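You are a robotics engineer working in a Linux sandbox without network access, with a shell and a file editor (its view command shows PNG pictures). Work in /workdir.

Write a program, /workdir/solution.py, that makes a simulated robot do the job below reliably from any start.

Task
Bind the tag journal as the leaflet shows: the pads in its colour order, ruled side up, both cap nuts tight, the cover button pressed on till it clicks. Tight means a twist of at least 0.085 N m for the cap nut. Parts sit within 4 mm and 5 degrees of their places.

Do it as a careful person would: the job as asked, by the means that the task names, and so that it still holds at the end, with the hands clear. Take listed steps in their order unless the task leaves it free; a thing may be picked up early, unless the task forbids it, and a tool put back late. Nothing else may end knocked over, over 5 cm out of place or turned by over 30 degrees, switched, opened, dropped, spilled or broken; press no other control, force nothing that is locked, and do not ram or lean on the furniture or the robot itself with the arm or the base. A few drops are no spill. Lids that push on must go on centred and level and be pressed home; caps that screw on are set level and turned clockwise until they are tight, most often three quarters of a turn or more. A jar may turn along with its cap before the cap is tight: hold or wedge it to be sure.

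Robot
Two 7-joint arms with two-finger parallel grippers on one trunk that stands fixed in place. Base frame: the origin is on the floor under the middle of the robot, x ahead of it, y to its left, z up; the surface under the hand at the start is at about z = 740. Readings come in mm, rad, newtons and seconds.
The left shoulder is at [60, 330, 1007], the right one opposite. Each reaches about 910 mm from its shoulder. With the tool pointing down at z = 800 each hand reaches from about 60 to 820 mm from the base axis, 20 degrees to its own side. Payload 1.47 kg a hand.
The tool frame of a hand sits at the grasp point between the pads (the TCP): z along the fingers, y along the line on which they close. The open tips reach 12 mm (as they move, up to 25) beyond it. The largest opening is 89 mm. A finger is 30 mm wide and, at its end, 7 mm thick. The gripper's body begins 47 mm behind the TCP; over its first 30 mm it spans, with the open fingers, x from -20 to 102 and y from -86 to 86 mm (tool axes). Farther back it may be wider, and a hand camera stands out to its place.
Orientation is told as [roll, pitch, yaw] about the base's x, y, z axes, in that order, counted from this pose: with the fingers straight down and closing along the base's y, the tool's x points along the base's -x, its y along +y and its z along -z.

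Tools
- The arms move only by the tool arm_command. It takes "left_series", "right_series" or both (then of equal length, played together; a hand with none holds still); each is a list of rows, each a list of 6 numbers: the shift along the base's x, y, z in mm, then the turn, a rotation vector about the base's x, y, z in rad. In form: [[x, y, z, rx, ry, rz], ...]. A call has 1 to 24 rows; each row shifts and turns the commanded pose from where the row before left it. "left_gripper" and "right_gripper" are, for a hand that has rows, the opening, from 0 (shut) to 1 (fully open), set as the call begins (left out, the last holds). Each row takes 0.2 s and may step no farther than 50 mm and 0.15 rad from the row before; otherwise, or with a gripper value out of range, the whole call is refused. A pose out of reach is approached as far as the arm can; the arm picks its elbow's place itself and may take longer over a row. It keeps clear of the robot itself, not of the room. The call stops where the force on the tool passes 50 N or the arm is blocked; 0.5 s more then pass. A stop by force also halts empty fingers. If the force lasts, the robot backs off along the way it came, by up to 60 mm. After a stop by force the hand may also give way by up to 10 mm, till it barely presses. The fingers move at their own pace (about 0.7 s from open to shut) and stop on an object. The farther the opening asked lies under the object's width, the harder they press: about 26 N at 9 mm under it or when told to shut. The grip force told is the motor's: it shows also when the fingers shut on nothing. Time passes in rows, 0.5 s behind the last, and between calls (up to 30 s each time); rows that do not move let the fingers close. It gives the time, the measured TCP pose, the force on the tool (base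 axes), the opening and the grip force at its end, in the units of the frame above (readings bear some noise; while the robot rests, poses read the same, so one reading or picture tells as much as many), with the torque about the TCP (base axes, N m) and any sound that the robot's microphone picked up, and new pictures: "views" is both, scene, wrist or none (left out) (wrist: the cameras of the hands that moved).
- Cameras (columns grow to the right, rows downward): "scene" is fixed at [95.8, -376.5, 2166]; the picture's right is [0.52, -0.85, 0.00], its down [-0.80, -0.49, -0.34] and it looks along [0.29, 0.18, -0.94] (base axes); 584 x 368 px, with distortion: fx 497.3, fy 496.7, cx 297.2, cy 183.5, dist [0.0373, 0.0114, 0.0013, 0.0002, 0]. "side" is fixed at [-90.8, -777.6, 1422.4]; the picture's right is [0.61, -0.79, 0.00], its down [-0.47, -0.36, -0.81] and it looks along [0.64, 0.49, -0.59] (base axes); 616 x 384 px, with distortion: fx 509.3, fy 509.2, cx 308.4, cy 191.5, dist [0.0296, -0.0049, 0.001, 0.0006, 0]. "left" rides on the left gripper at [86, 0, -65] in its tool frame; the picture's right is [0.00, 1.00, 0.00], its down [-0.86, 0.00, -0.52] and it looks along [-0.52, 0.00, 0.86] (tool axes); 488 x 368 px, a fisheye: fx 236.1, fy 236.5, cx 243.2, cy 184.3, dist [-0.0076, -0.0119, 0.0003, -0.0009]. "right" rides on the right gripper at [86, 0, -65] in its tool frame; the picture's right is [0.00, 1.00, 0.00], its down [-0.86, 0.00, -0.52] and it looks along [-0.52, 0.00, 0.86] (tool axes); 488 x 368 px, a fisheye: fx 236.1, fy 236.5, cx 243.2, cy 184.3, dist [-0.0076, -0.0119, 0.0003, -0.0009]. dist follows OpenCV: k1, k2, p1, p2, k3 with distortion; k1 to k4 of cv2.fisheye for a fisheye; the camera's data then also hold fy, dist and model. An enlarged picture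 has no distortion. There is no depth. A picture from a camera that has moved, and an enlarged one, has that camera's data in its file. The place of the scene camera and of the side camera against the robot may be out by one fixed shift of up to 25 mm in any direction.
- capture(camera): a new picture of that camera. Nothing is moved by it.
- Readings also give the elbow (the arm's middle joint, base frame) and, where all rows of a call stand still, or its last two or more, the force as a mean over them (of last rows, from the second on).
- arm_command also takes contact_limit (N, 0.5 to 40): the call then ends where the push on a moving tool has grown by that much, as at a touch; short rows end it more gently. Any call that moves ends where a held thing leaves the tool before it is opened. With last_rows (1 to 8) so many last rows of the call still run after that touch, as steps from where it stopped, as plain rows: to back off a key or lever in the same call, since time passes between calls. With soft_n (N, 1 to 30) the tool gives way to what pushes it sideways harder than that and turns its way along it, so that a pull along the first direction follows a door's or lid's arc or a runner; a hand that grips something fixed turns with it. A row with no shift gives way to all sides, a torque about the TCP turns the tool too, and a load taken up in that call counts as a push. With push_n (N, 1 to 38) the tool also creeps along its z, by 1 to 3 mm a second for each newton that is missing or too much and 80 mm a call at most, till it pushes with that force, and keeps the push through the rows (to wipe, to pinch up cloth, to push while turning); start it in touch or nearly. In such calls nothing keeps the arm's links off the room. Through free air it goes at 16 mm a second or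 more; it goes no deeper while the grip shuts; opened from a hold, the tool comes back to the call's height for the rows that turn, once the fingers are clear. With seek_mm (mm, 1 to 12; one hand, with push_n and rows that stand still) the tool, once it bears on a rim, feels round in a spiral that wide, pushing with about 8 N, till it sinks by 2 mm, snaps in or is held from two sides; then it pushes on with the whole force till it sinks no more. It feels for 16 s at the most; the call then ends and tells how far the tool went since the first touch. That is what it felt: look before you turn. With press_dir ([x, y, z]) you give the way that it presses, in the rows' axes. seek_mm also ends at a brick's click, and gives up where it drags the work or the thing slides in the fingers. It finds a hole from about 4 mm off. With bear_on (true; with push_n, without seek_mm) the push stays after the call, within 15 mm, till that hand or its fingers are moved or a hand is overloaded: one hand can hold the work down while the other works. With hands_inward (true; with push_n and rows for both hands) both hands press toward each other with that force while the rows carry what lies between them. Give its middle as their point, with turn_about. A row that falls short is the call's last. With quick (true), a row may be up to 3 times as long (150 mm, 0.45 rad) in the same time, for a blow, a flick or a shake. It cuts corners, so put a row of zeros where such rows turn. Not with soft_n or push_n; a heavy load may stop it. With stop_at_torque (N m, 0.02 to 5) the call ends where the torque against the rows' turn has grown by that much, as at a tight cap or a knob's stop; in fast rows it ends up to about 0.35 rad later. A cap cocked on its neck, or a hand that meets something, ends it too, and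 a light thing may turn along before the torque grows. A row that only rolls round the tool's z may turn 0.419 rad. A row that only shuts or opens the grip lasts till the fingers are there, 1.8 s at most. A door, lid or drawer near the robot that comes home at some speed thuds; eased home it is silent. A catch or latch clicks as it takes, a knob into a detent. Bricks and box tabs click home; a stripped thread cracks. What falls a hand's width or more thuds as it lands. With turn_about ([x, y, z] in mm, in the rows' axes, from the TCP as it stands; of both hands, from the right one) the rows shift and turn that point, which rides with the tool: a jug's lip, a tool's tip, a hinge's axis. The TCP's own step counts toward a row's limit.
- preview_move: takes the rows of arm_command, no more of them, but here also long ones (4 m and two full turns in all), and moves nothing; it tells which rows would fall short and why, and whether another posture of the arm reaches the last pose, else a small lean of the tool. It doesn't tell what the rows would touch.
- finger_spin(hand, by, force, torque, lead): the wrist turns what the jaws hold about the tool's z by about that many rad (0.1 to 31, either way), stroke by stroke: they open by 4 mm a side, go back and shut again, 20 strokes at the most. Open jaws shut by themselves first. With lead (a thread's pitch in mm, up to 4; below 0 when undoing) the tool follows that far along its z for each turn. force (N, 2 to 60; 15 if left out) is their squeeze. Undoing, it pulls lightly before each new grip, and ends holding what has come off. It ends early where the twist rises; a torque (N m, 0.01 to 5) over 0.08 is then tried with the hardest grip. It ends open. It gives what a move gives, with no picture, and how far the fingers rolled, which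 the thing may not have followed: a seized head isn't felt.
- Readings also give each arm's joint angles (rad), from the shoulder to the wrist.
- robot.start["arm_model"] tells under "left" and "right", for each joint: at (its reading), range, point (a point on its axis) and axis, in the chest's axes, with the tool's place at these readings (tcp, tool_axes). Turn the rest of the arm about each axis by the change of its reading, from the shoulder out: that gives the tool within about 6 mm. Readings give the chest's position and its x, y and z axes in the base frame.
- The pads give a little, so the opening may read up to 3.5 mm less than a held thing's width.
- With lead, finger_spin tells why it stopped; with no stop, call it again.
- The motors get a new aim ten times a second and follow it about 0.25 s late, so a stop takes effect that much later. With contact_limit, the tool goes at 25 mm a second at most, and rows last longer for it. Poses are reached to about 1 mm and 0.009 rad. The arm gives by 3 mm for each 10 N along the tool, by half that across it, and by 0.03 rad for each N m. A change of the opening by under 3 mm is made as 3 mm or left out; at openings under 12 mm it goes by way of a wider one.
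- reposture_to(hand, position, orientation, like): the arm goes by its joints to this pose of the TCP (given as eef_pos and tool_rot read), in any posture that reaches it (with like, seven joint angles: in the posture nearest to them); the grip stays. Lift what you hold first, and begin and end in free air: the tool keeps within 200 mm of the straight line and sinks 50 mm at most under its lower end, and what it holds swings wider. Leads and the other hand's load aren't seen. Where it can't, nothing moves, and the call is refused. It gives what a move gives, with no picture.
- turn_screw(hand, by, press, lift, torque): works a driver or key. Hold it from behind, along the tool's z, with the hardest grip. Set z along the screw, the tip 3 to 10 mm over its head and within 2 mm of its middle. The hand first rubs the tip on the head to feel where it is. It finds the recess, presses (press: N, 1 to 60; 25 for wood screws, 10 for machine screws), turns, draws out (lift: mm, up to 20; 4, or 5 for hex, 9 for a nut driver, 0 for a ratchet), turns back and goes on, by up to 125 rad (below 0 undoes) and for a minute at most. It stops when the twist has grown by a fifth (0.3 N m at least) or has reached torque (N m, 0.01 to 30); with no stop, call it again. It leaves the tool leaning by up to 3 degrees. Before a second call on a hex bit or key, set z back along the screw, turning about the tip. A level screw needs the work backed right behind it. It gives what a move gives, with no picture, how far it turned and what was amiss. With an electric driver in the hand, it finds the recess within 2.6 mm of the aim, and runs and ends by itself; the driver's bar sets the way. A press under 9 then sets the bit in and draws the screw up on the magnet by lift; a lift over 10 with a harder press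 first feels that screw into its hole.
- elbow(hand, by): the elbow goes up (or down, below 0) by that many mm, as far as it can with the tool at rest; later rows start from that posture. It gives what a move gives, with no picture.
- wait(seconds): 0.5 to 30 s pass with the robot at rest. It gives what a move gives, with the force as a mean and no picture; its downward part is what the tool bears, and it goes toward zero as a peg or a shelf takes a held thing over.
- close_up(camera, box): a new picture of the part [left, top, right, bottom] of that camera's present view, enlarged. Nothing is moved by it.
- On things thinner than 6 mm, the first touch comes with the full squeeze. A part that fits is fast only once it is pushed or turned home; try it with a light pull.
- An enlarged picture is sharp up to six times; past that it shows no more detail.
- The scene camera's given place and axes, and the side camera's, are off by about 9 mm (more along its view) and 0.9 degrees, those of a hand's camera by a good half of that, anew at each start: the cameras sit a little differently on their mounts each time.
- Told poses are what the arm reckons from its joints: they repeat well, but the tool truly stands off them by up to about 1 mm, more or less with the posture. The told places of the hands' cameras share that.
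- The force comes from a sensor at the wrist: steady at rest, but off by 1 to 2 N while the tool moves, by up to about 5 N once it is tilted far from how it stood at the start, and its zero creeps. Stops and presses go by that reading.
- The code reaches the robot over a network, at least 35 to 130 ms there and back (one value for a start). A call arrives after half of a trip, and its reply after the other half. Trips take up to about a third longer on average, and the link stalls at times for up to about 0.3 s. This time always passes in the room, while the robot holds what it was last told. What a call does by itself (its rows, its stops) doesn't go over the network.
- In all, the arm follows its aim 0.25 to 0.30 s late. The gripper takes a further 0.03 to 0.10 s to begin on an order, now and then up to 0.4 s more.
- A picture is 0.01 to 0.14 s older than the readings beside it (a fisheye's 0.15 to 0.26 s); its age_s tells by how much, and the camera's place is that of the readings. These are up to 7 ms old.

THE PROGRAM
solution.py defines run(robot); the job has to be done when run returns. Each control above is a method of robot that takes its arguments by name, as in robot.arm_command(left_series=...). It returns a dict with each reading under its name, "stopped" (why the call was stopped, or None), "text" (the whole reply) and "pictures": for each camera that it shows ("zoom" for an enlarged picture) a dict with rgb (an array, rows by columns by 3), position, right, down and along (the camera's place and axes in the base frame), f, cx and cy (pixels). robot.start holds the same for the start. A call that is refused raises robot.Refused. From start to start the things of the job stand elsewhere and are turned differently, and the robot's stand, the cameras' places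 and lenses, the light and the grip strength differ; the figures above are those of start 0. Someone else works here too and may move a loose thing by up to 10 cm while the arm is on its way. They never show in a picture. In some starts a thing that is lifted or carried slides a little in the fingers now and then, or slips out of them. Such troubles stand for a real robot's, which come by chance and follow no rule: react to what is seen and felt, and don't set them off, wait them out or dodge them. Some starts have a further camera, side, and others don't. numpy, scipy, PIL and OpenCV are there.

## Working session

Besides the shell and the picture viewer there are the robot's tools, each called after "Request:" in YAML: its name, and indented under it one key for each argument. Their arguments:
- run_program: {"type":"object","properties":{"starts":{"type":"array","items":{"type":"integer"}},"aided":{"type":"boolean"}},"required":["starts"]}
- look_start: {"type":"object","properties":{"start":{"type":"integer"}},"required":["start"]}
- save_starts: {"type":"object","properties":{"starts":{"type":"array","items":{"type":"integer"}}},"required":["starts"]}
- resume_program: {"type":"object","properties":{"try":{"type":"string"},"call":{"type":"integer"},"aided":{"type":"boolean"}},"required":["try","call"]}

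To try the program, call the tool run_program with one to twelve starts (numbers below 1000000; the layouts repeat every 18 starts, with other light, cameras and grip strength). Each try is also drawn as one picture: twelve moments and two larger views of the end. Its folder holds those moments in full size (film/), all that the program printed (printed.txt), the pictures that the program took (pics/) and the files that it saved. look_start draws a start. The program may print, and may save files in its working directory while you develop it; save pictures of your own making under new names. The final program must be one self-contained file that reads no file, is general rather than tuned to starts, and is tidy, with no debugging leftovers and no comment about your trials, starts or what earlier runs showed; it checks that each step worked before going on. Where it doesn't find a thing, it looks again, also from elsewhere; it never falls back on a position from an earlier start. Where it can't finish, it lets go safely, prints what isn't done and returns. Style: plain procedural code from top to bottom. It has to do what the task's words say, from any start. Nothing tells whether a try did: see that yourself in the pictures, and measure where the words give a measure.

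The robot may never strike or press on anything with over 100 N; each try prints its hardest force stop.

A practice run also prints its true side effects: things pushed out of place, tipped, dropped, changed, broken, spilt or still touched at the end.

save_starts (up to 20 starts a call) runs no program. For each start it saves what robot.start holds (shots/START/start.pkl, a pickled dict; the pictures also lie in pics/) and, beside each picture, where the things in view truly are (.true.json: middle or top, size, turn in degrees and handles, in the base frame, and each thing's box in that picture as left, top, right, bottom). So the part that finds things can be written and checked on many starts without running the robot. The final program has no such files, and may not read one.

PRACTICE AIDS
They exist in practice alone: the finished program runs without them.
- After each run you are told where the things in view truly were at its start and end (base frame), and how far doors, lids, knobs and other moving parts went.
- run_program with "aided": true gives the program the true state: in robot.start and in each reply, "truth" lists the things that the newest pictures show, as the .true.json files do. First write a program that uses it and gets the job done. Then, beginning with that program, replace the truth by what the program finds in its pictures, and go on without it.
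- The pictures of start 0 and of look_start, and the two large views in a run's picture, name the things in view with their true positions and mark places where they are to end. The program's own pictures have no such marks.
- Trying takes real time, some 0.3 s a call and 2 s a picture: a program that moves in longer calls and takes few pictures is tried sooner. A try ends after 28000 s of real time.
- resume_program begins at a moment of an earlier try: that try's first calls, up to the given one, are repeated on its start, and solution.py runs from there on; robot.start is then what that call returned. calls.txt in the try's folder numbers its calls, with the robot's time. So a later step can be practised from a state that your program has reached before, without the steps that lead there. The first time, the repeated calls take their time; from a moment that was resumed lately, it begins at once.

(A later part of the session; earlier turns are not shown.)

```bash
cd /workdir && sed -n 1,420p dev/sol.py
```

```text
"""Binds the tag journal: the pads in the leaflet's order, cover, strip, cap nuts, cover button.

A pose is [x, y, z, heading, tilt, roll] in the base frame. A hand's own frame has x towards its
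camera and z up its wrist; a part's has its origin on the top outline and x towards its holes.
"""
import itertools
import re

import cv2
import numpy as np
from scipy.optimize import least_squares
from scipy.signal import fftconvolve
from scipy.spatial.transform import Rotation

TABLE = 740.0
CRADLE_TOP = 751.0
BOARD_TOP = 756.0
POST_TOP = 815.0
TRAVEL = 875.0
OPEN = 88.8
NEAREST = 240.0           # nearer than this, the cameras see the robot's own stand
TIGHT, SNUG = 0.1, 0.15   # the twist that a nut has to reach, and the most that it is given
SHOULDERS = {"left": np.array([60, 330, 1007.0]), "right": np.array([60, -330, 1007.0])}
PARKED = {"left": np.array([380, 540, 1020, 0, 0, 0.0]), "right": np.array([380, -540, 1020, 0, 0, 0.0])}
HAND_BOXES = [((-20, 20), (-75, 75), (47, 65)), ((-32, 32), (-50, 50), (65, 160)), ((60, 104), (-12, 12), (55, 90)),
              ((-48, -28), (-25, 25), (85, 125)), ((-55, 55), (-55, 55), (160, 300))]
HAND = np.array([p for box in HAND_BOXES for p in itertools.product(*(np.linspace(*side, 5) for side in box))])
BETWEEN_JAWS = np.array([1, 0, 1, 0, 1, 0])   # the parts of a held thing's pose that the jaws leave free
NUDGES = ((0, 0), (0, 0), (0, 1.2), (0, -1.2), (1.2, 0), (-1.2, 0))
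UNSEEN = np.array([5000, 0, TABLE, 0, 0, 0])

# Length, width and height of the top outline of each kind of part.
SIZES = {"pad": (147, 56, 6), "cover": (150, 58, 4), "strip": (24, 58, 5), "crosswise strip": (58, 24, 5),
         "button": (22, 22, 8.5), "leaning button": (22, 22, 8.5), "upturned button": (22, 22, 10),
         "nut": (14, 14, 13), "lying nut": (14, 14, 7), "upturned nut": (14, 14, 14)}
# Where the fingertips go: ahead of the part's middle and above its underside.
HOLDS = {"pad": (3.5, 0.3), "cover": (4, 0.3), "strip": (-4, 0.7), "crosswise strip": (0, 0.7),
         "button": (0, 2), "leaning button": (0, 0), "upturned button": (0, 2),
         "nut": (0, 4), "lying nut": (10, 1), "upturned nut": (10, 4)}
HOLES = {"pad": 61.5, "cover": 62.0, "strip": 0.0}
RIMS = {"nut": 6.25, "button": 10.85, "post": 2.62, "stud": 1.8}
RED, BRASS, BLACK = np.array([0.32, -0.45, -0.38]), np.array([0.36, 0.11, -0.65]), np.array([-0.2, -0.25, -0.27])

NOW = {}      # the robot's latest readings
AIM = {}      # the pose last commanded, by hand
LENS = {}     # each hand's camera, in the hand's frame
WHITE = {}    # each camera's colour cast
HELD = {}     # the kind of part that a hand holds, and its pose in the hand's frame
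SURVEY = []   # the latest pictures of the whole table
LEADS = {}    # where to look for a part, by name
VISITED = []  # where the present search has looked already
CAPPED = []   # the posts that have their nut
FAILED = []   # poses at which taking or setting down a part did not work
SCENE = {"leaflet": UNSEEN, "journal": UNSEEN, "colours": []}


class Setback(Exception):
    """A step did not work out."""


# Geometry

def wrap(angle):
    return (angle + np.pi) % (2 * np.pi) - np.pi


def axes(pose):
    return Rotation.from_euler("ZYX", [pose[3], -pose[4], pose[5]]).as_matrix()


def place(pose, points):
    return pose[:3] + np.asarray(points, float) @ axes(pose).T


def local(pose, points):
    return (np.asarray(points, float) - pose[:3]) @ axes(pose)


def pose_of(position, matrix, near=0.0):
    heading, tilt, roll = Rotation.from_matrix(matrix).as_euler("ZYX")
    return np.r_[position, near + wrap(heading - near), -tilt, roll]


def compose(outer, inner):
    return pose_of(place(outer, inner[:3]), axes(outer) @ axes(inner), outer[3] + inner[3])


def inverse(pose):
    return pose_of(-pose[:3] @ axes(pose), axes(pose).T)


def raised(pose, by):
    return pose + [0, 0, by, 0, 0, 0]


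def is_near(pose, others, distance):
    return any(np.linalg.norm(pose[:2] - other[:2]) < distance for other in others)


def grid(centre, half, step):
    ticks = np.arange(-half, half + 1e-6, step)
    return np.stack(np.broadcast_arrays(centre[0] + ticks[:, None], centre[1] + ticks[None, :], centre[2]), -1)


def bearing(hand, point):
    return np.arctan2(point[1] - SHOULDERS[hand][1], point[0] - SHOULDERS[hand][0])


def tip(width):
    """How far the fingertips reach beyond the TCP at this opening."""
    return np.sqrt(55 ** 2 - (35.5 - (OPEN - width) / 2) ** 2) - 29.7


def strain(hand, pose):
    """Nought for an easy pose, more where the wrist is straight or the arm folded, infinite out of reach."""
    fingers = -axes(pose)[:, 2]
    wrist = pose[:3] - 247 * fingers - SHOULDERS[hand]
    aside = wrist - (wrist @ fingers) * fingers
    wrist -= 76 * aside / np.linalg.norm(aside)
    span, azimuth = np.linalg.norm(wrist), np.arctan2(wrist[1], wrist[0])
    if not 150 < span < 646 or abs(pose[3] - azimuth) > 2.65:
        return np.inf
    slope = np.arcsin(wrist[2] / span) - np.arccos((span ** 2 + 351 ** 2 - 300 ** 2) / (702 * span)) - 0.22
    _, sideways, upward = fingers @ axes([0, 0, 0, azimuth, slope, 0])
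    return 5 * max(0, 0.35 - np.hypot(sideways, min(upward, 0))) + max(0, span - 630, (190 - span) / 2) / 4


def leaflet_gap(points):
    x, y, z = local(SCENE["leaflet"], points).T
    return np.max([0.5 * z - 0.866 * x, np.abs(y) - 210, z - 265], 0)


def beside_journal(points):
    x, y, _ = local(SCENE["journal"], points).T
    return np.maximum(np.abs(x + 62) - 75, np.abs(y) - 30)


def journal_gap(points):
    x, y, z = local(SCENE["journal"], points).T
    return np.minimum(np.maximum(beside_journal(points), z),
                      np.max([np.abs(x) - 7, np.abs(y) - 25, points[:, 2] - POST_TOP - 6], 0))


def resting(kind, point):
    """The point at about the height that such a part has there: on the journal, its cradle or the table."""
    beside = beside_journal(point[:3])
    if beside < 4:
        return np.r_[point[:2], SCENE["journal"][2] + 8]
    return np.r_[point[:2], TABLE + 16 if kind in HOLES else (CRADLE_TOP if beside < 17 else TABLE) + 8]


def finger_points(width):
    across = [side * (width / 2 + thick) for side in (-1, 1) for thick in (0, 7, 14)]
    return np.array(list(itertools.product((-15, -5, 5, 15), across, (-tip(width), 0, 20, 40))))


def risk(hand, pose, width):
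    """What speaks against a pose: strain on the arm, nearness to leaflet and journal, earlier failures."""
    points = place(pose, np.vstack([HAND, finger_points(width)]))
    cradle_gap = np.maximum(beside_journal(points) - 17, 3 * (points[:, 2] - CRADLE_TOP))
    gap = min(leaflet_gap(points).min() - 8, journal_gap(points).min() + 2, cradle_gap.min() + 6)
    failures = sum(np.linalg.norm(pose[:3] - old[:3]) < 8 and np.cos(2 * (pose[3] - old[3])) > 0.7 for old in FAILED)
    return strain(hand, pose) + max(0, 15 - gap) / 8 + 3 * failures if gap > 0 else np.inf


# Moving

def told(hand):
    position = np.array(NOW[hand + "_eef_pos"], float)
    matrix = Rotation.from_euler("xyz", NOW[hand + "_tool_rot"]).as_matrix() * [-1, -1, 1]
    return pose_of(position, matrix, AIM[hand][3] if hand in AIM else 0)


def note(hand, reply):
    """Keep the readings of a call that leaves the hand where it sees fit."""
    NOW.update(reply)
    AIM[hand] = told(hand)
    return reply


def steps(start, end, length):
    change = end - start
    count = max(np.linalg.norm(change[:3]) / length, np.abs(change[3:]).sum() / 0.14)
    return np.linspace(start, end, int(np.ceil(count - 1e-6)) + 1)


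def go(robot, hand, *goals, width=None, still=1, touch=None):
    """Move through the poses; with touch, only till the push has grown by that many newtons."""
    rows = []
    for goal in goals:
        poses = steps(AIM[hand], goal, 5 if touch else 40)
        rows += [np.r_[b[:3] - a[:3], Rotation.from_matrix(axes(b) @ axes(a).T).as_rotvec()].tolist()
                 for a, b in zip(poses, poses[1:])]
        AIM[hand] = goal
    rows += [[0.0] * 6] * still
    options = {"contact_limit": touch} if touch else {}
    if width is not None:
        options[hand + "_gripper"] = min(1.0, float(width) / OPEN)
    for first in range(0, len(rows), 24):
        NOW.update(robot.arm_command(**{hand + "_series": rows[first:first + 24]}, **options))
        log("  go", hand, told(hand), np.array(NOW[hand + "_joint angles"]), NOW[hand + "_width"], NOW[hand + "_wrist_force"], NOW["stopped"] and NOW["stopped"][:110], [l for l in NOW["text"].split("\n") if "heard" in l or "reach" in l])  # dev
        if NOW["stopped"] or "out of reach" in NOW["text"]:
            note(hand, NOW)
            if touch and "as much as was asked" in NOW["text"]:
                return
            raise Setback((NOW["stopped"] or "a pose is out of reach").split(";")[0])
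    AIM[hand] = (AIM[hand] + told(hand)) / 2


def lifted(hand, pose):
    """The pose raised clear of the things on the table; a held part stays low, so that it cannot fall far."""
    if hand not in HELD:
        return raised(pose, max(0, TRAVEL - pose[2]))
    kind, held = HELD[hand]
    length, width, height = SIZES[kind]
    underside = place(held, rectangle(length, width, 6)[:, :3] - [0, 0, height])
    points = place(pose, np.vstack([HAND, finger_points(width), underside]))
    floor = np.clip(POST_TOP + 45 - 2 * beside_journal(points), TABLE + 38, POST_TOP + 15)
    return raised(pose, max(0, (floor - points[:, 2]).max()))


def drawn_back(pose):
    """The pose, if need be taken back towards the robot till the hand can pass the leaflet."""
    beyond = local(SCENE["leaflet"], pose[:3])[0] + 60
    return pose - max(0, beyond) * np.r_[axes(SCENE["leaflet"])[:, 0], 0, 0, 0]


def park(robot, hand):
    """Take the hand out of the way and give the arm its usual posture back."""
    if np.linalg.norm(AIM[hand][:3] - PARKED[hand][:3]) > 5:
        high = raised(AIM[hand], max(0, TRAVEL + 60 - AIM[hand][2]))
        go(robot, hand, lifted(hand, AIM[hand]), drawn_back(high))
        reply = robot.reposture_to(hand=hand, position=PARKED[hand][:3].tolist(), orientation=[0, 0, np.pi],
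                                   like=[-0.5, -0.3, 0, 2.3, 0, 1.2, -0.5])
        AIM[hand] = PARKED[hand]
        note(hand, reply)
        log("  park", hand, told(hand), np.array(NOW[hand + "_joint angles"]), NOW["stopped"])  # dev


def travel(robot, hand, goal, width=None, still=4):
    """Go to a pose over the tops of things, with the other hand out of the way."""
    park(robot, "left" if hand == "right" else "right")
    start = AIM[hand]
    near = np.linalg.norm(goal[:2] - start[:2]) < 30 and abs(goal[3] - start[3]) < 0.2
    corners = [start, goal] if near else [start, drawn_back(start), drawn_back(goal), goal]
    way = [lifted(hand, pose) for a, b in zip(corners, corners[1:]) for pose in steps(a, b, 30)]
    go(robot, hand, *way, goal, width=width, still=still)


def viewpoint(hand, eye, heading, tilt):
    pose = np.r_[0, 0, 0, heading, tilt, 0]
    pose[:3] = eye - place(pose, LENS[hand]["position"])
    return pose


def go_above(robot, hand, point, height, heading):
    """Bring the camera over a point, or as nearly as the arm and the leaflet allow."""
    options = []
    for tilt, back, turn in itertools.product((0.25, 0.45, 0.65, 0.85), (0, 40, 80), (0, -0.7, 0.7, -1.4, 1.4)):
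        azimuth = bearing(hand, point)
        eye = point + [-back * np.cos(azimuth), -back * np.sin(azimuth), height]
        pose = viewpoint(hand, eye, heading + turn, tilt)
        options.append((risk(hand, pose, OPEN) + strain(hand, lifted(hand, pose)) + tilt + back / 30 + abs(turn) / 2, pose))
    cost, pose = min(options, key=lambda option: option[0])
    if cost < np.inf:
        travel(robot, hand, pose, OPEN)
    return cost < np.inf


# Pictures

def project(pic, points):
    x, y, z = np.moveaxis((points - pic["position"]) @ pic["axes"], -1, 0)
    if pic.get("model") == "fisheye":
        radius = np.hypot(x, y) + 1e-9
        angle = np.arctan2(radius, z)
        scale = angle * np.polyval([*pic["dist"][::-1], 1], angle ** 2) / radius
    else:
        scale = 1 / np.maximum(z, 1e-3)
    return np.stack([pic["cx"] + pic["f"] * x * scale, pic["cy"] + pic.get("fy", pic["f"]) * y * scale], -1)


def sample(pic, points):
    uv = project(pic, points).astype(np.float32)
    return cv2.remap(pic["rgb"], uv[..., 0], uv[..., 1], cv2.INTER_LINEAR, borderMode=cv2.BORDER_REPLICATE)


def in_view(pic, points):
    """Which points the picture shows, leaving out where a whole one has the gripper in it."""
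    u, v = np.moveaxis(project(pic, points), -1, 0)
    rows, columns = pic["rgb"].shape[:2]
    seen = (u > 2) & (v > 2) & (u < columns - 3) & (v < rows - 3)
    if pic.get("model") == "fisheye":
        u, v = u - pic["cx"], v - pic["cy"]
        seen &= (np.hypot(u, v) < 0.95 * pic["f"]) & ((v < 36) | (np.abs(u) < 75) & (v < 110))
    return seen


def remounted(pic, error):
    return dict(pic, position=pic["position"] + pic["axes"] @ error[:3],
                axes=pic["axes"] @ Rotation.from_rotvec(error[3:]).as_matrix())


def prepared(raw):
    left, _, right = np.linalg.svd(np.stack([raw["right"], raw["down"], raw["along"]], 1))
    return dict(raw, axes=left @ right, cx=raw["cx"] - 0.5, cy=raw["cy"] - 0.5, rgb=raw["rgb"].astype(np.float32))


def picture(robot, hand, point=None, half=0):
    """A picture of the hand's camera, or a close-up of what lies within half of a point."""
    if point is None:
        raw = robot.capture(camera=hand)["pictures"][hand]
    else:
        lens, point = LENS[hand], local(told(hand), point)
        rows, columns = lens["rgb"].shape[:2]
        size = int(np.clip(lens["f"] * half / np.linalg.norm(point - lens["position"]), 25, rows / 2))
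        u, v = np.clip(project(lens, point), size, [columns - size, rows - size]).astype(int).tolist()
        raw = robot.close_up(camera=hand, box=[u - size, v - size, u + size, v + size])["pictures"]["zoom"]
    pic = remounted(prepared(raw), LENS[hand]["error"])
    if hand not in WHITE:
        points = grid([*pic["position"][:2], TABLE], 300, 4)
        grey = np.median(sample(pic, points)[in_view(pic, points)], 0)
        WHITE[hand] = grey / grey.mean()
    return dict(pic, rgb=pic["rgb"] / WHITE[hand], hand=hand)


def tones(pic, points):
    """Colours of the picture at a grid of points: nought on the bare table, brightness counting little."""
    level = np.log(sample(pic, points) + 2)
    light = level.mean(-1, keepdims=True)
    grey = np.exp(-((level - light) ** 2).sum(-1) / 0.01) * in_view(pic, points) + 1e-9
    level -= np.median(light[grey >= np.percentile(grey, 90) / 2])
    return level - 0.75 * level.mean(-1, keepdims=True)


def rings(pic, points, radius):
    """How well a circle of this radius round each point of a grid lies on edges."""
    image = cv2.GaussianBlur(np.sqrt(sample(pic, points) + 4), (0, 0), 1.0)
    gx, gy = np.gradient(image, axis=(0, 1))
    strength = (gx ** 2 + gy ** 2).sum(-1)
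    field = ((gx + 1j * gy) ** 2).sum(-1) / (strength + 8 * np.median(strength) + 1e-9)
    radius /= np.linalg.norm(points[0, 1] - points[0, 0])
    ticks = np.arange(-int(radius + 4), int(radius + 4) + 1)
    offset = ticks[:, None] + 1j * ticks[None, :]
    kernel = np.exp(-0.8 * (np.abs(offset) - radius) ** 2)
    return fftconvolve(field, kernel / kernel.sum() * np.exp(-2j * np.angle(offset)), "same").real


def candidates(pic, kind, colour, centre, half):
    """Scores and rough poses of what looks like such a part, on the level plane through centre."""
    length, width, _ = SIZES[kind]
    step = min(length, width) / 14
    points = grid(centre, half, step)
    tone = tones(pic, points)
    headings = np.radians(np.arange(-90, 90, 3)) if kind in HOLES else [0]
    if kind == "button":
        plain = cv2.blur(np.linalg.norm(tone - tone.mean(-1, keepdims=True).clip(0), axis=-1), (9, 9)) < 0.2
        scores = [rings(pic, points, width / 2) * plain * in_view(pic, points)]
    else:
        leeway, unlike = {"nut": 0.35, "strip": 0.12}.get(kind, 0.17), tone - colour
        if kind == "strip":
            unlike -= unlike.mean(-1, keepdims=True).clip(None, 0.08)
        alike = np.exp(-(np.linalg.norm(unlike, axis=-1) / leeway) ** 4) * in_view(pic, points)
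        offsets = grid([0, 0, 0], step * (int(np.hypot(length, width) / 2 / step) + 5), step)
        scores = []
        for heading in headings:
            x, y, _ = np.moveaxis(np.abs(local(np.r_[0, 0, 0, heading, 0, 0], offsets)), -1, 0)
            if kind == "nut":
                out, margin, weight = (np.hypot(x, y) - width / 2) / step, 4, 2
            else:
                out, margin, weight = np.maximum(x - length / 2, y - width / 2) / step, 2, 1
            inside, band = np.clip(0.5 - out, 0, 1), np.clip(1.5 - np.abs(out - margin), 0, 1)
            scores.append(fftconvolve(alike, inside / inside.sum() - weight * band / band.sum(), "same"))
    best, which = np.max(scores, 0), np.argmax(scores, 0)
    peaks = (best == cv2.dilate(best, np.ones((15, 15)))) & (best > 0.3)
    return [(score, np.r_[point, headings[k], 0, 0])
            for score, point, k in zip(best[peaks], points[peaks], which[peaks])]


def circle(x, y, radius, count):
    angle = np.linspace(0, 2 * np.pi, count, endpoint=False)
    normal = np.stack([np.cos(angle), np.sin(angle), 0 * angle], 1)
    return np.c_[[x, y, 0] + radius * normal, normal]


def rectangle(length, width, gap):
    xs = np.arange(gap - length / 2, length / 2 - gap / 2, gap)
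    ys = np.arange(gap - width / 2, width / 2 - gap / 2, gap)
    return np.array([[x, side * width / 2, 0, 0, side, 0] for side in (-1, 1) for x in xs]
                    + [[side * length / 2, y, 0, side, 0, 0] for side in (-1, 1) for y in ys], float)


def outline(kind):
    """Points on the edges of a part seen from above, each with the direction that leads off the part."""
    if kind in RIMS:
        return circle(0, 0, RIMS[kind], 60)
    holes = [circle(HOLES[kind], y, 3.25, 24) * [1, 1, 1, -1, -1, -1] for y in (-18, 18)]
    return np.vstack([rectangle(*SIZES[kind][:2], 2), *holes])


def trace(pic, line, pose, depth, slack):
    """Sight lines to the strongest edge near each point of an outline, and how exact each is.

    For a plate, which has walls of some depth, edges count most where its own colour ends.
    """
    eye = local(pose, pic["position"]) - line[:, :3]
    pixel = np.linalg.norm(eye, axis=1).mean() / pic["f"]
    wall = np.maximum((eye * line[:, 3:]).sum(1), 0) / eye[:, 2] * depth
    offsets, step = np.linspace(-slack - 3 * pixel, slack + 3 * pixel, 61, retstep=True)
    points = place(pose, line[:, None, :3] + line[:, None, 3:] * offsets[:, None])
    profile = cv2.GaussianBlur(np.sqrt(sample(pic, points) + 4), (0, 0), sigmaX=0.8 * pixel / step, sigmaY=0.8)
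    inner, outer = (profile[:, np.clip(np.arange(61) + round(side * 3 * pixel / step), 0, 60)] for side in (-1, 1))
    strength = np.linalg.norm(np.gradient(profile, axis=1), axis=2)
    if depth:
        tint = np.log(inner / np.median(profile[:, 0], 0))
        strength *= 0.1 + np.exp(-((tint - 0.75 * tint.mean(-1, keepdims=True)) ** 2).sum(-1) / 0.012)
    strongest = np.arange(len(line)), strength.argmax(1)
    seen = in_view(pic, points[strongest]) & (strongest[1] % 60 > 0)
    if depth:
        seen &= np.linalg.norm(outer - inner, axis=2)[strongest] > 0.3
```

```bash
cd /workdir && sed -n 420,830p dev/sol.py
```

```text
        seen &= np.linalg.norm(outer - inner, axis=2)[strongest] > 0.3
    doubt = np.where(seen, np.hypot(0.5 * pixel + 0.05, 0.4 * wall), np.inf)
    return (points[strongest] - pic["position"]) @ pic["axes"], doubt


def fit(pics, line, pose, spread, slack, depth=0, mount_spread=(0,) * 6):
    """Lay an outline on the edges in the pictures. Gives its pose, the share that agrees and the camera's error."""
    spread = np.r_[spread, 0.1, mount_spread]
    free = spread > 0
    first = np.r_[pose, np.zeros(7)]
    state = first.copy()

    def misfit(change, soft):
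        state[free] = first[free] + change * spread[free]
        gaps = []
        for pic, (sight, doubt) in zip(pics, traces):
            pic = remounted(pic, state[7:])
            eye, sight = local(state, pic["position"]), sight @ pic["axes"].T @ axes(state)
            hit = eye - sight * eye[2] / sight[:, 2:]
            gaps.append((((hit - line[:, :3]) * line[:, 3:]).sum(1) - state[6]) / doubt)
        gaps = np.concatenate(gaps)
        return np.r_[np.sign(gaps) * soft * np.sqrt(np.log1p((gaps / soft) ** 2)), 2 * change]

    change = np.zeros(free.sum())
    for reach, soft in ((slack, 4), (slack / 2, 2), (slack / 5, 1), (slack / 8, 1)):
        traces = [trace(remounted(pic, state[7:]), line, state, depth, reach) for pic in pics]
        change = least_squares(misfit, change, args=[soft]).x
    traced = np.isfinite(np.concatenate([doubt for _, doubt in traces]))
    agree = traced & (np.abs(misfit(change, 100)[:len(traced)]) < 1.5)
    keep("fit", pics[0], line=line, more=pics[1:2], pose=pose, end=state[:6].copy(), agree=agree, spread=spread, slack=slack, depth=depth)  # dev
    return state[:6], agree.mean(), state[7:]


def clutter(centre, half, step):
    """A grid of points on the table, and which of them the survey does not show to be bare."""
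    points = grid([*centre[:2], TABLE], half, step)
    bare = [(np.linalg.norm(tones(pic, points), axis=-1) < 0.2) & in_view(pic, points) for pic in SURVEY]
    return points, ~np.any(bare, 0)


def relief(pic, kind, part):
    """A grid of points round a part, each as high as what it shows: a plate on its rest, woodwork or the table."""
    points, underside = grid(part, 160, 1), part[2] - SIZES[kind][2]
    tone = cv2.blur(tones(pic, points), (3, 3))
    plate = np.any([np.linalg.norm(tone - colour, axis=-1) < 0.22 for colour in [RED, *SCENE["colours"]]], 0)
    bare = (np.ptp(tone, axis=-1) < 0.15) & in_view(pic, points)
    borne = underside > TABLE + 3.5 and np.abs(part[4:]).max() < 0.08
    points[..., 2] = np.where(bare, 0, np.where(plate, TABLE + 21, underside - 3 if borne else TABLE + 14))
    return points


def blocked(ground, pose, width):
    """The share of the fingertips that would come down on something."""
    across = [side * (width / 2 + thick) for side in (-1, 1) for thick in (0, 3, 6, 9, 13)]
    along = [(x, 0) for x in np.linspace(-16, 16, 9)] + [(-16, 6), (-16, 12), (-16, 20)]
    tips = place(pose, [[x, y, z - tip(width)] for x, z in along for y in across])
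    rows, columns = np.round(tips[:, :2] - ground[0, 0, :2]).astype(int).clip(0, len(ground) - 1).T
    return (ground[rows, columns, 2] > tips[:, 2]).mean()


# The table, the leaflet and the journal

def survey(robot):
    """Take pictures of the whole table from above."""
    pics = []
    for hand, y, order in (("left", 150, 1), ("right", -550, 1), ("right", -200, -1)):
        for x, tilt in ((430, 0.25), (600, 0.35), (720, 0.55))[::order]:
            travel(robot, hand, viewpoint(hand, [x, y, 1100], 0, tilt), OPEN)
            pics.append(picture(robot, hand))
            keep("survey", pics[-1])  # dev
    SURVEY[:] = pics


def find_leaflet():
    """Pose of the middle of the leaflet's lower edge, where the table turns white."""
    best, pose = 0.12, None
    for pic, heading in itertools.product(SURVEY, np.radians(np.arange(-30, 31, 1.5))):
        if pic["position"][0] < 660:
            continue
        points = place(np.r_[850, -150, TABLE, heading, 0, 0], grid([0, 0, 0], 500, 2.5)[140:-140])
        light = np.log(sample(pic, points).mean(-1) + 2)
        rise = np.clip(np.roll(light, -1, 0) - np.roll(light, 2, 0), -0.25, 0.25) * in_view(pic, points)
        score = cv2.filter2D(rise[2:-1], -1, np.r_[-np.ones(12), np.ones(169), -np.ones(12)][None]) / 169
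        if score.max() > best:
            best = score.max()
            pose = np.r_[points[2:-1][np.unravel_index(score.argmax(), score.shape)], heading, 0, 0]
    log("leaflet", pose, best)  # dev
    if pose is None:
        raise Setback("the leaflet is not found")
    return pose


def read_leaflet(robot):
    """The pads that the leaflet's panels 2 to 8 put on, as (name, kind, colour)."""
    leaflet = SCENE["leaflet"]
    eye = place(leaflet, [min(-90, 730 - leaflet[0]), 0, 440])
    travel(robot, "right", viewpoint("right", eye, leaflet[3], 0.75))
    pic, face = picture(robot, "right"), leaflet + [0, 0, 0, 0, np.radians(60), 0]
    keep("read", pic, face=face)  # dev
    swatch = np.array([[0.7 * (a + b), 0.7 * (b - a), 0] for a in range(-14, 15, 2) for b in (-3, -1, 1, 3)])
    middles = np.array([[[232 - 88 * (k // 5), 165 - 81 * (k % 5), 0]] for k in range(1, 8)])
    best = -np.inf
    for shift in grid([0, 0, 0], 24, 2).reshape(-1, 3):
        level = np.log(sample(pic, place(face, middles + shift + swatch)) + 2)
        tint = level - level.mean(-1, keepdims=True)
        usual = np.median(tint, 1, keepdims=True)
        score = (np.linalg.norm(usual, axis=-1) - np.linalg.norm(tint - usual, axis=-1)).mean()
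        if score > best:
            paper = np.log(sample(pic, place(face, middles + shift + 0.4 * swatch + [16, 20, 0])) + 2)
            best, ink = score, np.median(level, 1) - np.median(paper, 1)
    colours = ink - 0.75 * ink.mean(1, keepdims=True) + 0.15
    log("read", best, colours.ravel())  # dev
    if min(np.linalg.norm(a - b) for a, b in itertools.combinations(colours, 2)) < 0.15:
        raise Setback("the leaflet's colours cannot be told apart")
    SCENE["colours"] = colours
    return [(f"pad {k + 1}", "pad", colour) for k, colour in enumerate(colours)]


def spot(pic, kind, colour, centre, half):
    """Candidates on table, cradle and journal, without the leaflet's drawings and the nuts that are on."""
    found = []
    for level in {resting(kind, place(SCENE["journal"], [0, y, 0]))[2] for y in (0, 40, 100)}:
        for score, pose in candidates(pic, kind, colour, [*centre[:2], level], half):
            sight = np.linspace(pose[:3], pic["position"], 60)
            borne = level in [resting(kind, point)[2] for point in grid(pose, 12, 12).reshape(-1, 3)]
            hidden = journal_gap(sight)[sight[:, 2] < SCENE["journal"][2]].min(initial=9) < 3 and kind not in HOLES
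            capped = any(np.linalg.norm(sight - post, axis=1).min() < 11 for post in CAPPED)
            if pose[0] > NEAREST and borne and not hidden and not capped and leaflet_gap(sight).min() > 5:
                found.append((score, pose))
    return found


def ranked(found, kind):
    """Candidates, the likeliest first and one to a place."""
    kept = []
    for score, pose in sorted(found, key=lambda option: -option[0]):
        if not is_near(pose, [other for _, other in kept], 0.5 * SIZES[kind][1] + 15):
            kept.append((score, pose))
    return kept


def sightings(kind, colour):
    """Where the survey shows something like this part."""
    return ranked([found for pic in SURVEY for found in spot(pic, kind, colour, pic["position"], 260)], kind)[:7]


def facing(pic, kind, pose):
    """The pose of a plate with x towards the end that has the holes."""
    marks = []
    for end in (HOLES[kind], -HOLES[kind]):
        right, between, left = (np.log(sample(pic, place(pose, grid([end, y, 0], 3, 1))) + 2) for y in (-18, 0, 18))
        marks.append(min(np.abs(side - np.median(between, (0, 1))).mean() for side in (left, right)))
    log("facing", np.array(marks))  # dev
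    return pose if marks[0] >= marks[1] else compose(pose, np.r_[0, 0, 0, np.pi, 0, 0])


def calibrate(robot, hand, pads):
    """Find how the hand's camera sits on its mount, from several views of one pad on its rest."""
    handy = SHOULDERS[hand][:2] * 0.6 + [480, 0]
    seen = [(colour, pose) for _, kind, colour in pads for _, pose in sightings(kind, colour)[:1]]
    for colour, pose in sorted(seen, key=lambda pad: np.linalg.norm(pad[1][:2] - handy))[:3]:
        pics, pose = [], np.r_[pose[:2], TABLE + 20, pose[3:]]
        for x, y, z, turn, tilt in ((0, 0, 190, 0, 0.25), (0, -60, 200, 1.57, 0.55), (0, 0, 190, 1.57, 0.2),
                                    (0, 0, 280, 0, 0.3), (70, 0, 200, 0, 0), (0, 0, 190, -1.57, 0.2),
                                    (0, 60, 200, -1.57, 0.55)):
            view = viewpoint(hand, place(pose, [x, y, z]), pose[3] + turn, tilt)
            if risk(hand, view, OPEN) < 1:
                travel(robot, hand, view)
                pics.append(picture(robot, hand, pose[:3], 100))
        found = candidates(pics[0], "pad", colour, pose[:3], 130) if len(pics) > 4 else []
        if found:
            pose = max(found, key=lambda option: option[0])[1]
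            rough, _, _ = fit(pics[:1], outline("pad")[:-48], pose, [10, 10, 10, 0.1, 0.02, 0.02], 10, 6)
            pose[3] = facing(pics[0], "pad", rough)[3]
            pose, agree, error = fit(pics, outline("pad"), pose, [10, 10, 0.3, 0.05, 0.01, 0.01], 18, 6,
                                     [5, 5, 5, 0.01, 0.01, 0.01])
            log("calibrate", hand, len(pics), pose, agree, error * [1, 1, 1, 1000, 1000, 1000])  # dev
            if agree > 0.8:
                LENS[hand] = dict(remounted(LENS[hand], error), error=error)
                SURVEY[:] = [remounted(pic, error) if pic["hand"] == hand else pic for pic in SURVEY]
                return
    raise Setback(f"the {hand} camera could not be checked against a pad")


def find_pin(robot, kind, point, half):
    """Where a post or the cover's stud stands, seen from straight above."""
    for height in (66, 50, 80, 66):
        travel(robot, "right", viewpoint("right", np.r_[point[:2], TRAVEL + height], 0, 0))
        pic, points = picture(robot, "right", point, half + 6), grid(point, half + 4, 0.2)
        score = rings(pic, points, RIMS[kind])[20:-20, 20:-20]
        rough = points[20:-20, 20:-20][np.unravel_index(score.argmax(), score.shape)]
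        pose, agree, _ = fit([pic], outline(kind), np.r_[rough, 0, 0, 0], [1, 1, 0, 0, 0, 0], 1.2)
        log("pin", kind, pose[:3], score.max(), agree)  # dev
        if score.max() > 0.5 and agree > 0.7:
            if np.linalg.norm(pose[:2] - point[:2]) < 3:
                return pose[:3]
            point = pose[:3]
    raise Setback(f"the {kind} is not seen")


def find_posts(robot, half=5):
    """Measure the journal's pose: between its two posts, on top of what is bound so far."""
    journal = SCENE["journal"]
    right, left = [find_pin(robot, "post", np.r_[place(journal, [0, y, 0])[:2], POST_TOP - 2], half) for y in (-18, 18)]
    if abs(np.linalg.norm(left - right) - 36) > 1:
        raise Setback("the posts are not seen clearly")
    journal[:2] = (right + left)[:2] / 2
    journal[3] = np.arctan2(right[0] - left[0], left[1] - right[1])
    log("journal", journal, np.linalg.norm(left - right))  # dev


def warmth(pose):
    """How warm in colour the survey shows the surroundings of a board."""
    pic = min(SURVEY, key=lambda pic: np.linalg.norm(pic["position"][:2] - pose[:2]))
    offsets = grid([0, 0, 0], 100, 4)
    beside = (np.abs(np.abs(offsets[..., 1]) - 38) < 4) & (np.abs(offsets[..., 0]) < 75)
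    return np.median(tones(pic, place(pose, offsets))[beside] @ [1, 0, -1])


def find_journal(robot):
    """The back board is the red board that has the cradle's wood and brass all round it."""
    SCENE["journal"] = UNSEEN
    boards = [pose for _, pose in sightings("cover", RED)]
    if not boards:
        raise Setback("the back board is not found")
    board = max(boards, key=warmth)
    SCENE["journal"] = np.r_[place(board, [HOLES["cover"], 0, 0])[:2], BOARD_TOP, board[3], 0, 0]
    find_posts(robot, 12)


def get_ready(robot):
    """Look round, read the leaflet, check the cameras and find the journal. Gives the pads in order."""
    survey(robot)
    SCENE["leaflet"] = find_leaflet()
    pads = read_leaflet(robot)
    for hand in ("left", "right"):
        if not LENS[hand]["error"].any():
            calibrate(robot, hand, pads)
    SCENE["leaflet"] = find_leaflet()
    find_journal(robot)
    return pads


# Finding a part

def brass_patch(pic, rough):
    """The middle of a patch of brass as wide as a nut, or None; a grid of points there and which show brass."""
    points = grid(rough, 18, 0.2)
    level = cv2.GaussianBlur(np.log(sample(pic, points) + 2), (0, 0), 1)
    brass = cv2.morphologyEx((level[..., 1] - level[..., 2] > 0.5).astype(np.uint8), cv2.MORPH_CLOSE, np.ones((5, 5)))
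    cv2.drawContours(brass, cv2.findContours(brass, cv2.RETR_EXTERNAL, cv2.CHAIN_APPROX_SIMPLE)[0], -1, 1, -1)
    inside = cv2.distanceTransform(np.pad(brass, 1), cv2.DIST_L2, 5)[1:-1, 1:-1] * 0.2
    log("blob", inside.max())  # dev
    middle = points[inside > inside.max() - 0.5].mean(0) if 5.8 < inside.max() < 10 else None
    return middle, points, brass > 0


def nut_stance(pics, rough):
    """Whether a nut stands, lies (its knurls show, x towards the cap) or is upturned, and its rough pose."""
    middle, points, brass = brass_patch(pics[0], rough)
    if middle is None:
        return None, None
    pose, distance = np.r_[middle, 0, 0, 0], np.linalg.norm(points - middle, axis=-1)
    light = cv2.GaussianBlur(np.log(sample(pics[0], points)[..., 1] + 2), (0, 0), 1)
    gx, gy = np.gradient(light - cv2.GaussianBlur(light, (0, 0), 5), 0.2)
    stripes = ((gx + 1j * gy) ** 2)[distance < 4.5].mean()
    hollow = light[(distance > 3.5) & (distance < 5.5)].mean() - light[distance < 2].mean()
    kind = "lying nut" if abs(stripes) > 0.013 else "upturned nut" if hollow > 0.22 else "nut"
    if kind == "lying nut":
        pose[3] = np.angle(-stripes) / 2
        x, y, _ = np.moveaxis(local(pose, points), -1, 0)
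        brass &= distance < 10
        x -= np.percentile(x[brass], [1, 99]).mean()
        ahead, behind = (brass[(np.abs(x - end) < 0.6) & (np.abs(y) > 4)].sum() for end in (5.2, -5.2))
        log("ends", ahead, behind)  # dev
        pose[3] += np.pi * (ahead > behind)
    other = brass_patch(pics[1], middle)[0] if len(pics) > 1 else None
    if other is not None:
        base = (pics[1]["position"] - pics[0]["position"])[:2]
        parallax = (middle - other)[:2] @ base / (base @ base)
        pose[:3] += (pics[0]["position"] - middle) * parallax / (1 + parallax)
    pose[2] = max(pose[2], TABLE + 7) + SIZES[kind][2] - 7
    log("stance", kind, abs(stripes), hollow, pose)  # dev
    return kind, pose


def is_ruled(pic, pose):
    """Whether fine lines run across the face of a pad."""
    face = np.log(sample(pic, place(pose, grid([0, 0, 0], 20, 0.25))).mean(-1) + 2)
    fine = (face - cv2.GaussianBlur(face, (0, 0), 4))[8:-8, 8:-8]
    return fine.mean(1).std() > 1.6 * fine.mean(0).std()


def shows_socket(pic, pose):
    """Whether a sharp edge runs round the middle of the button's face."""
    points = grid(pose, 8, 0.2)
    light = cv2.GaussianBlur(np.log(sample(pic, points).mean(-1) + 2), (0, 0), 1.5)
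    slope, radius = np.hypot(*np.gradient(light)), np.linalg.norm(points - pose[:3], axis=-1)
    return slope[np.abs(radius - 3.5) < 0.6].mean() > 6 * slope[np.abs(radius - 6) < 1].mean()


def measure(pics, kind, rough):
    """The kind and the pose of the part in close-ups from above, or None if they do not show one."""
    if kind == "nut":
        keep("stance", pics[0], more=pics[1:], rough=rough)  # dev
        kind, rough = nut_stance(pics, rough)
        if kind != "nut":
            return kind and (kind, rough)
    if kind in HOLES:
        line, spread, slack, depth = outline(kind)[:-48], [5, 5, 10, 0.1, 0.1, 0.1], SIZES[kind][0] / 30 + 3, SIZES[kind][2]
    else:
        line, spread, slack, depth = outline(kind), [5, 5, 10, 0, 0, 0], 2, 0
    fits = []
    leaning = [(10, 0.4, 0), (10, -0.4, 0), (15, 0.7, 0), (0, 0, 0.4), (0, 0, -0.4)] * (kind in HOLES)
    for rise, tilt, roll in [(0, 0, 0), (8, 0, 0), (-8, 0, 0), (16, 0, 0), *leaning]:
        pose, agree, _ = fit(pics[:1], line, rough + [0, 0, rise, 0, tilt, roll], spread, slack, depth)
        if len(pics) > 1:
            pose, both, _ = fit(pics, line, pose, spread, slack, depth)
            agree = (agree + both) / 2
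        fits.append((pose, agree))
        if agree > 0.85:
            break
    pose, agree = max(fits, key=lambda result: result[1])
    log("measure", kind, pose, np.array([f[1] for f in fits]))  # dev
    if kind == "pad" and agree > 0.6 and not is_ruled(pics[0], pose):
        raise Setback("its ruled side is not up")
    if kind == "strip" and abs(pose[4]) < 0.2:
        pose[4] = 0
    if kind in HOLES:
        return (kind, facing(pics[0], kind, pose)) if agree > 0.6 else None
    if kind == "button" and agree > 0.55 and shows_socket(pics[0], pose):
        kind = "upturned button"
    pose[2] = max(pose[2], TABLE + SIZES[kind][2])
    if kind == "button" and 0.55 < agree < 0.85 and clutter(pose, 20, 2)[1].mean() > 0.1:
        return "leaning button", np.r_[pose[:2], rough[2] + 4, 0, 0, 0]
    return (kind, pose) if agree > (0.6 if kind == "nut" else 0.55) else None


def inspect(robot, part, guess):
    """Look closely where a part is thought to be.

    Gives its kind, its pose and a picture, or else None; and the places round about that look like it.
    """
    _, kind, colour = part
    large = kind in ("pad", "cover")
    point = resting(kind, guess)
    left, right = (np.linalg.norm(point[:2] - shoulder[:2]) for shoulder in SHOULDERS.values())
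    hand = "right" if right < max(left, 700) else "left"
    heading = bearing(hand, point)
    if large:
        heading += wrap(2 * (guess[3] - heading)) / 2
    if not go_above(robot, hand, point, 195 if large else 165, heading):
        return None, []
    pic = picture(robot, hand)
    keep("wide", pic, part=part, point=point)  # dev
    found = ranked([(score - np.linalg.norm(pose[:2] - point[:2]) / 400, pose)
                    for score, pose in spot(pic, kind, colour, point, 200 if large else 140)], kind)
    log("inspect", part[0], point, [np.r_[f[:4], c] for c, f in found[:3]])  # dev
    rough = next((pose for _, pose in found if is_near(pose, [point], 12)), None)
    if rough is None:
        return None, found
    pics = [picture(robot, hand, rough[:3], 88 if large else 42)]
    aside = place(np.r_[rough[:3], heading, 0, 0], [-15, 50, 0])
    if kind in ("strip", "nut") and go_above(robot, hand, aside, 165, heading):
        pics.append(picture(robot, hand, rough[:3], 42))
    result = measure(pics, kind, rough)
    return result and (*result, pic), found


def locate(robot, part):
    """Follow the leads to a part, then what the survey shows, then a new survey; the likeliest place first."""
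    name, kind, colour = part
    places = [(2, pose) for pose in LEADS[name]]
    for source, looks in (("leads", 4), ("survey", 7), ("new survey", 16)):
        if source == "new survey":
            survey(robot)
            places, VISITED[:] = [], []
        if source != "leads":
            places += sightings(kind, colour)
        for _ in range(looks):
            places = [(score, pose) for score, pose in places if not is_near(pose, VISITED, 10)]
            if not places:
                break
            VISITED.append(max(places, key=lambda option: option[0])[1])
            result, others = inspect(robot, part, VISITED[-1])
            if result:
                LEADS[name], VISITED[:] = [result[1]], []
                return result
            places += others
    raise Setback("it is not found")


# Handling a part

def grasps(kind, pose, ground):
    """Ways to take a part, as (cost, hand, hand's pose, part's kind and pose, whether it can go straight on)."""
    if kind == "strip":
        yield from grasps("crosswise strip", compose(pose, np.r_[0, 0, 0, np.pi / 2, 0, 0]), ground)
    length, width, height = SIZES[kind]
    usual, above = HOLDS[kind]
    if kind in HOLES and (pose[2] > TABLE + 23 or abs(pose[5]) > 0.15):
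        above = 1.8
    rolled = 10 * (abs(pose[5]) > 0.32 and pose[2] < TABLE + 30)
    turns = np.radians(np.arange(-180, 180, 15 if length == width else 180))
    shifts = [(tilt, usual) for tilt in (0, 0.3, 0.45, 0.6, 0.75, 0.9, 1.05)]
    shifts += [(0, side * ahead) for side in (-1, 1) for ahead in ((24, 60, 71) if length > 100 else (6, 12))]
    for hand, turn, (tilt, ahead) in itertools.product(SHOULDERS, turns, shifts):
        turned = compose(pose, np.r_[0, 0, 0, turn, 0, 0])
        askew = bool(turn) and kind in ("pad", "cover", "lying nut")
        corner = min(15, 2 / np.tan(tilt)) if tilt else 15 - ahead
        fingertip = compose(turned, np.r_[-corner, 0, above - height, 0, tilt, 0])
```

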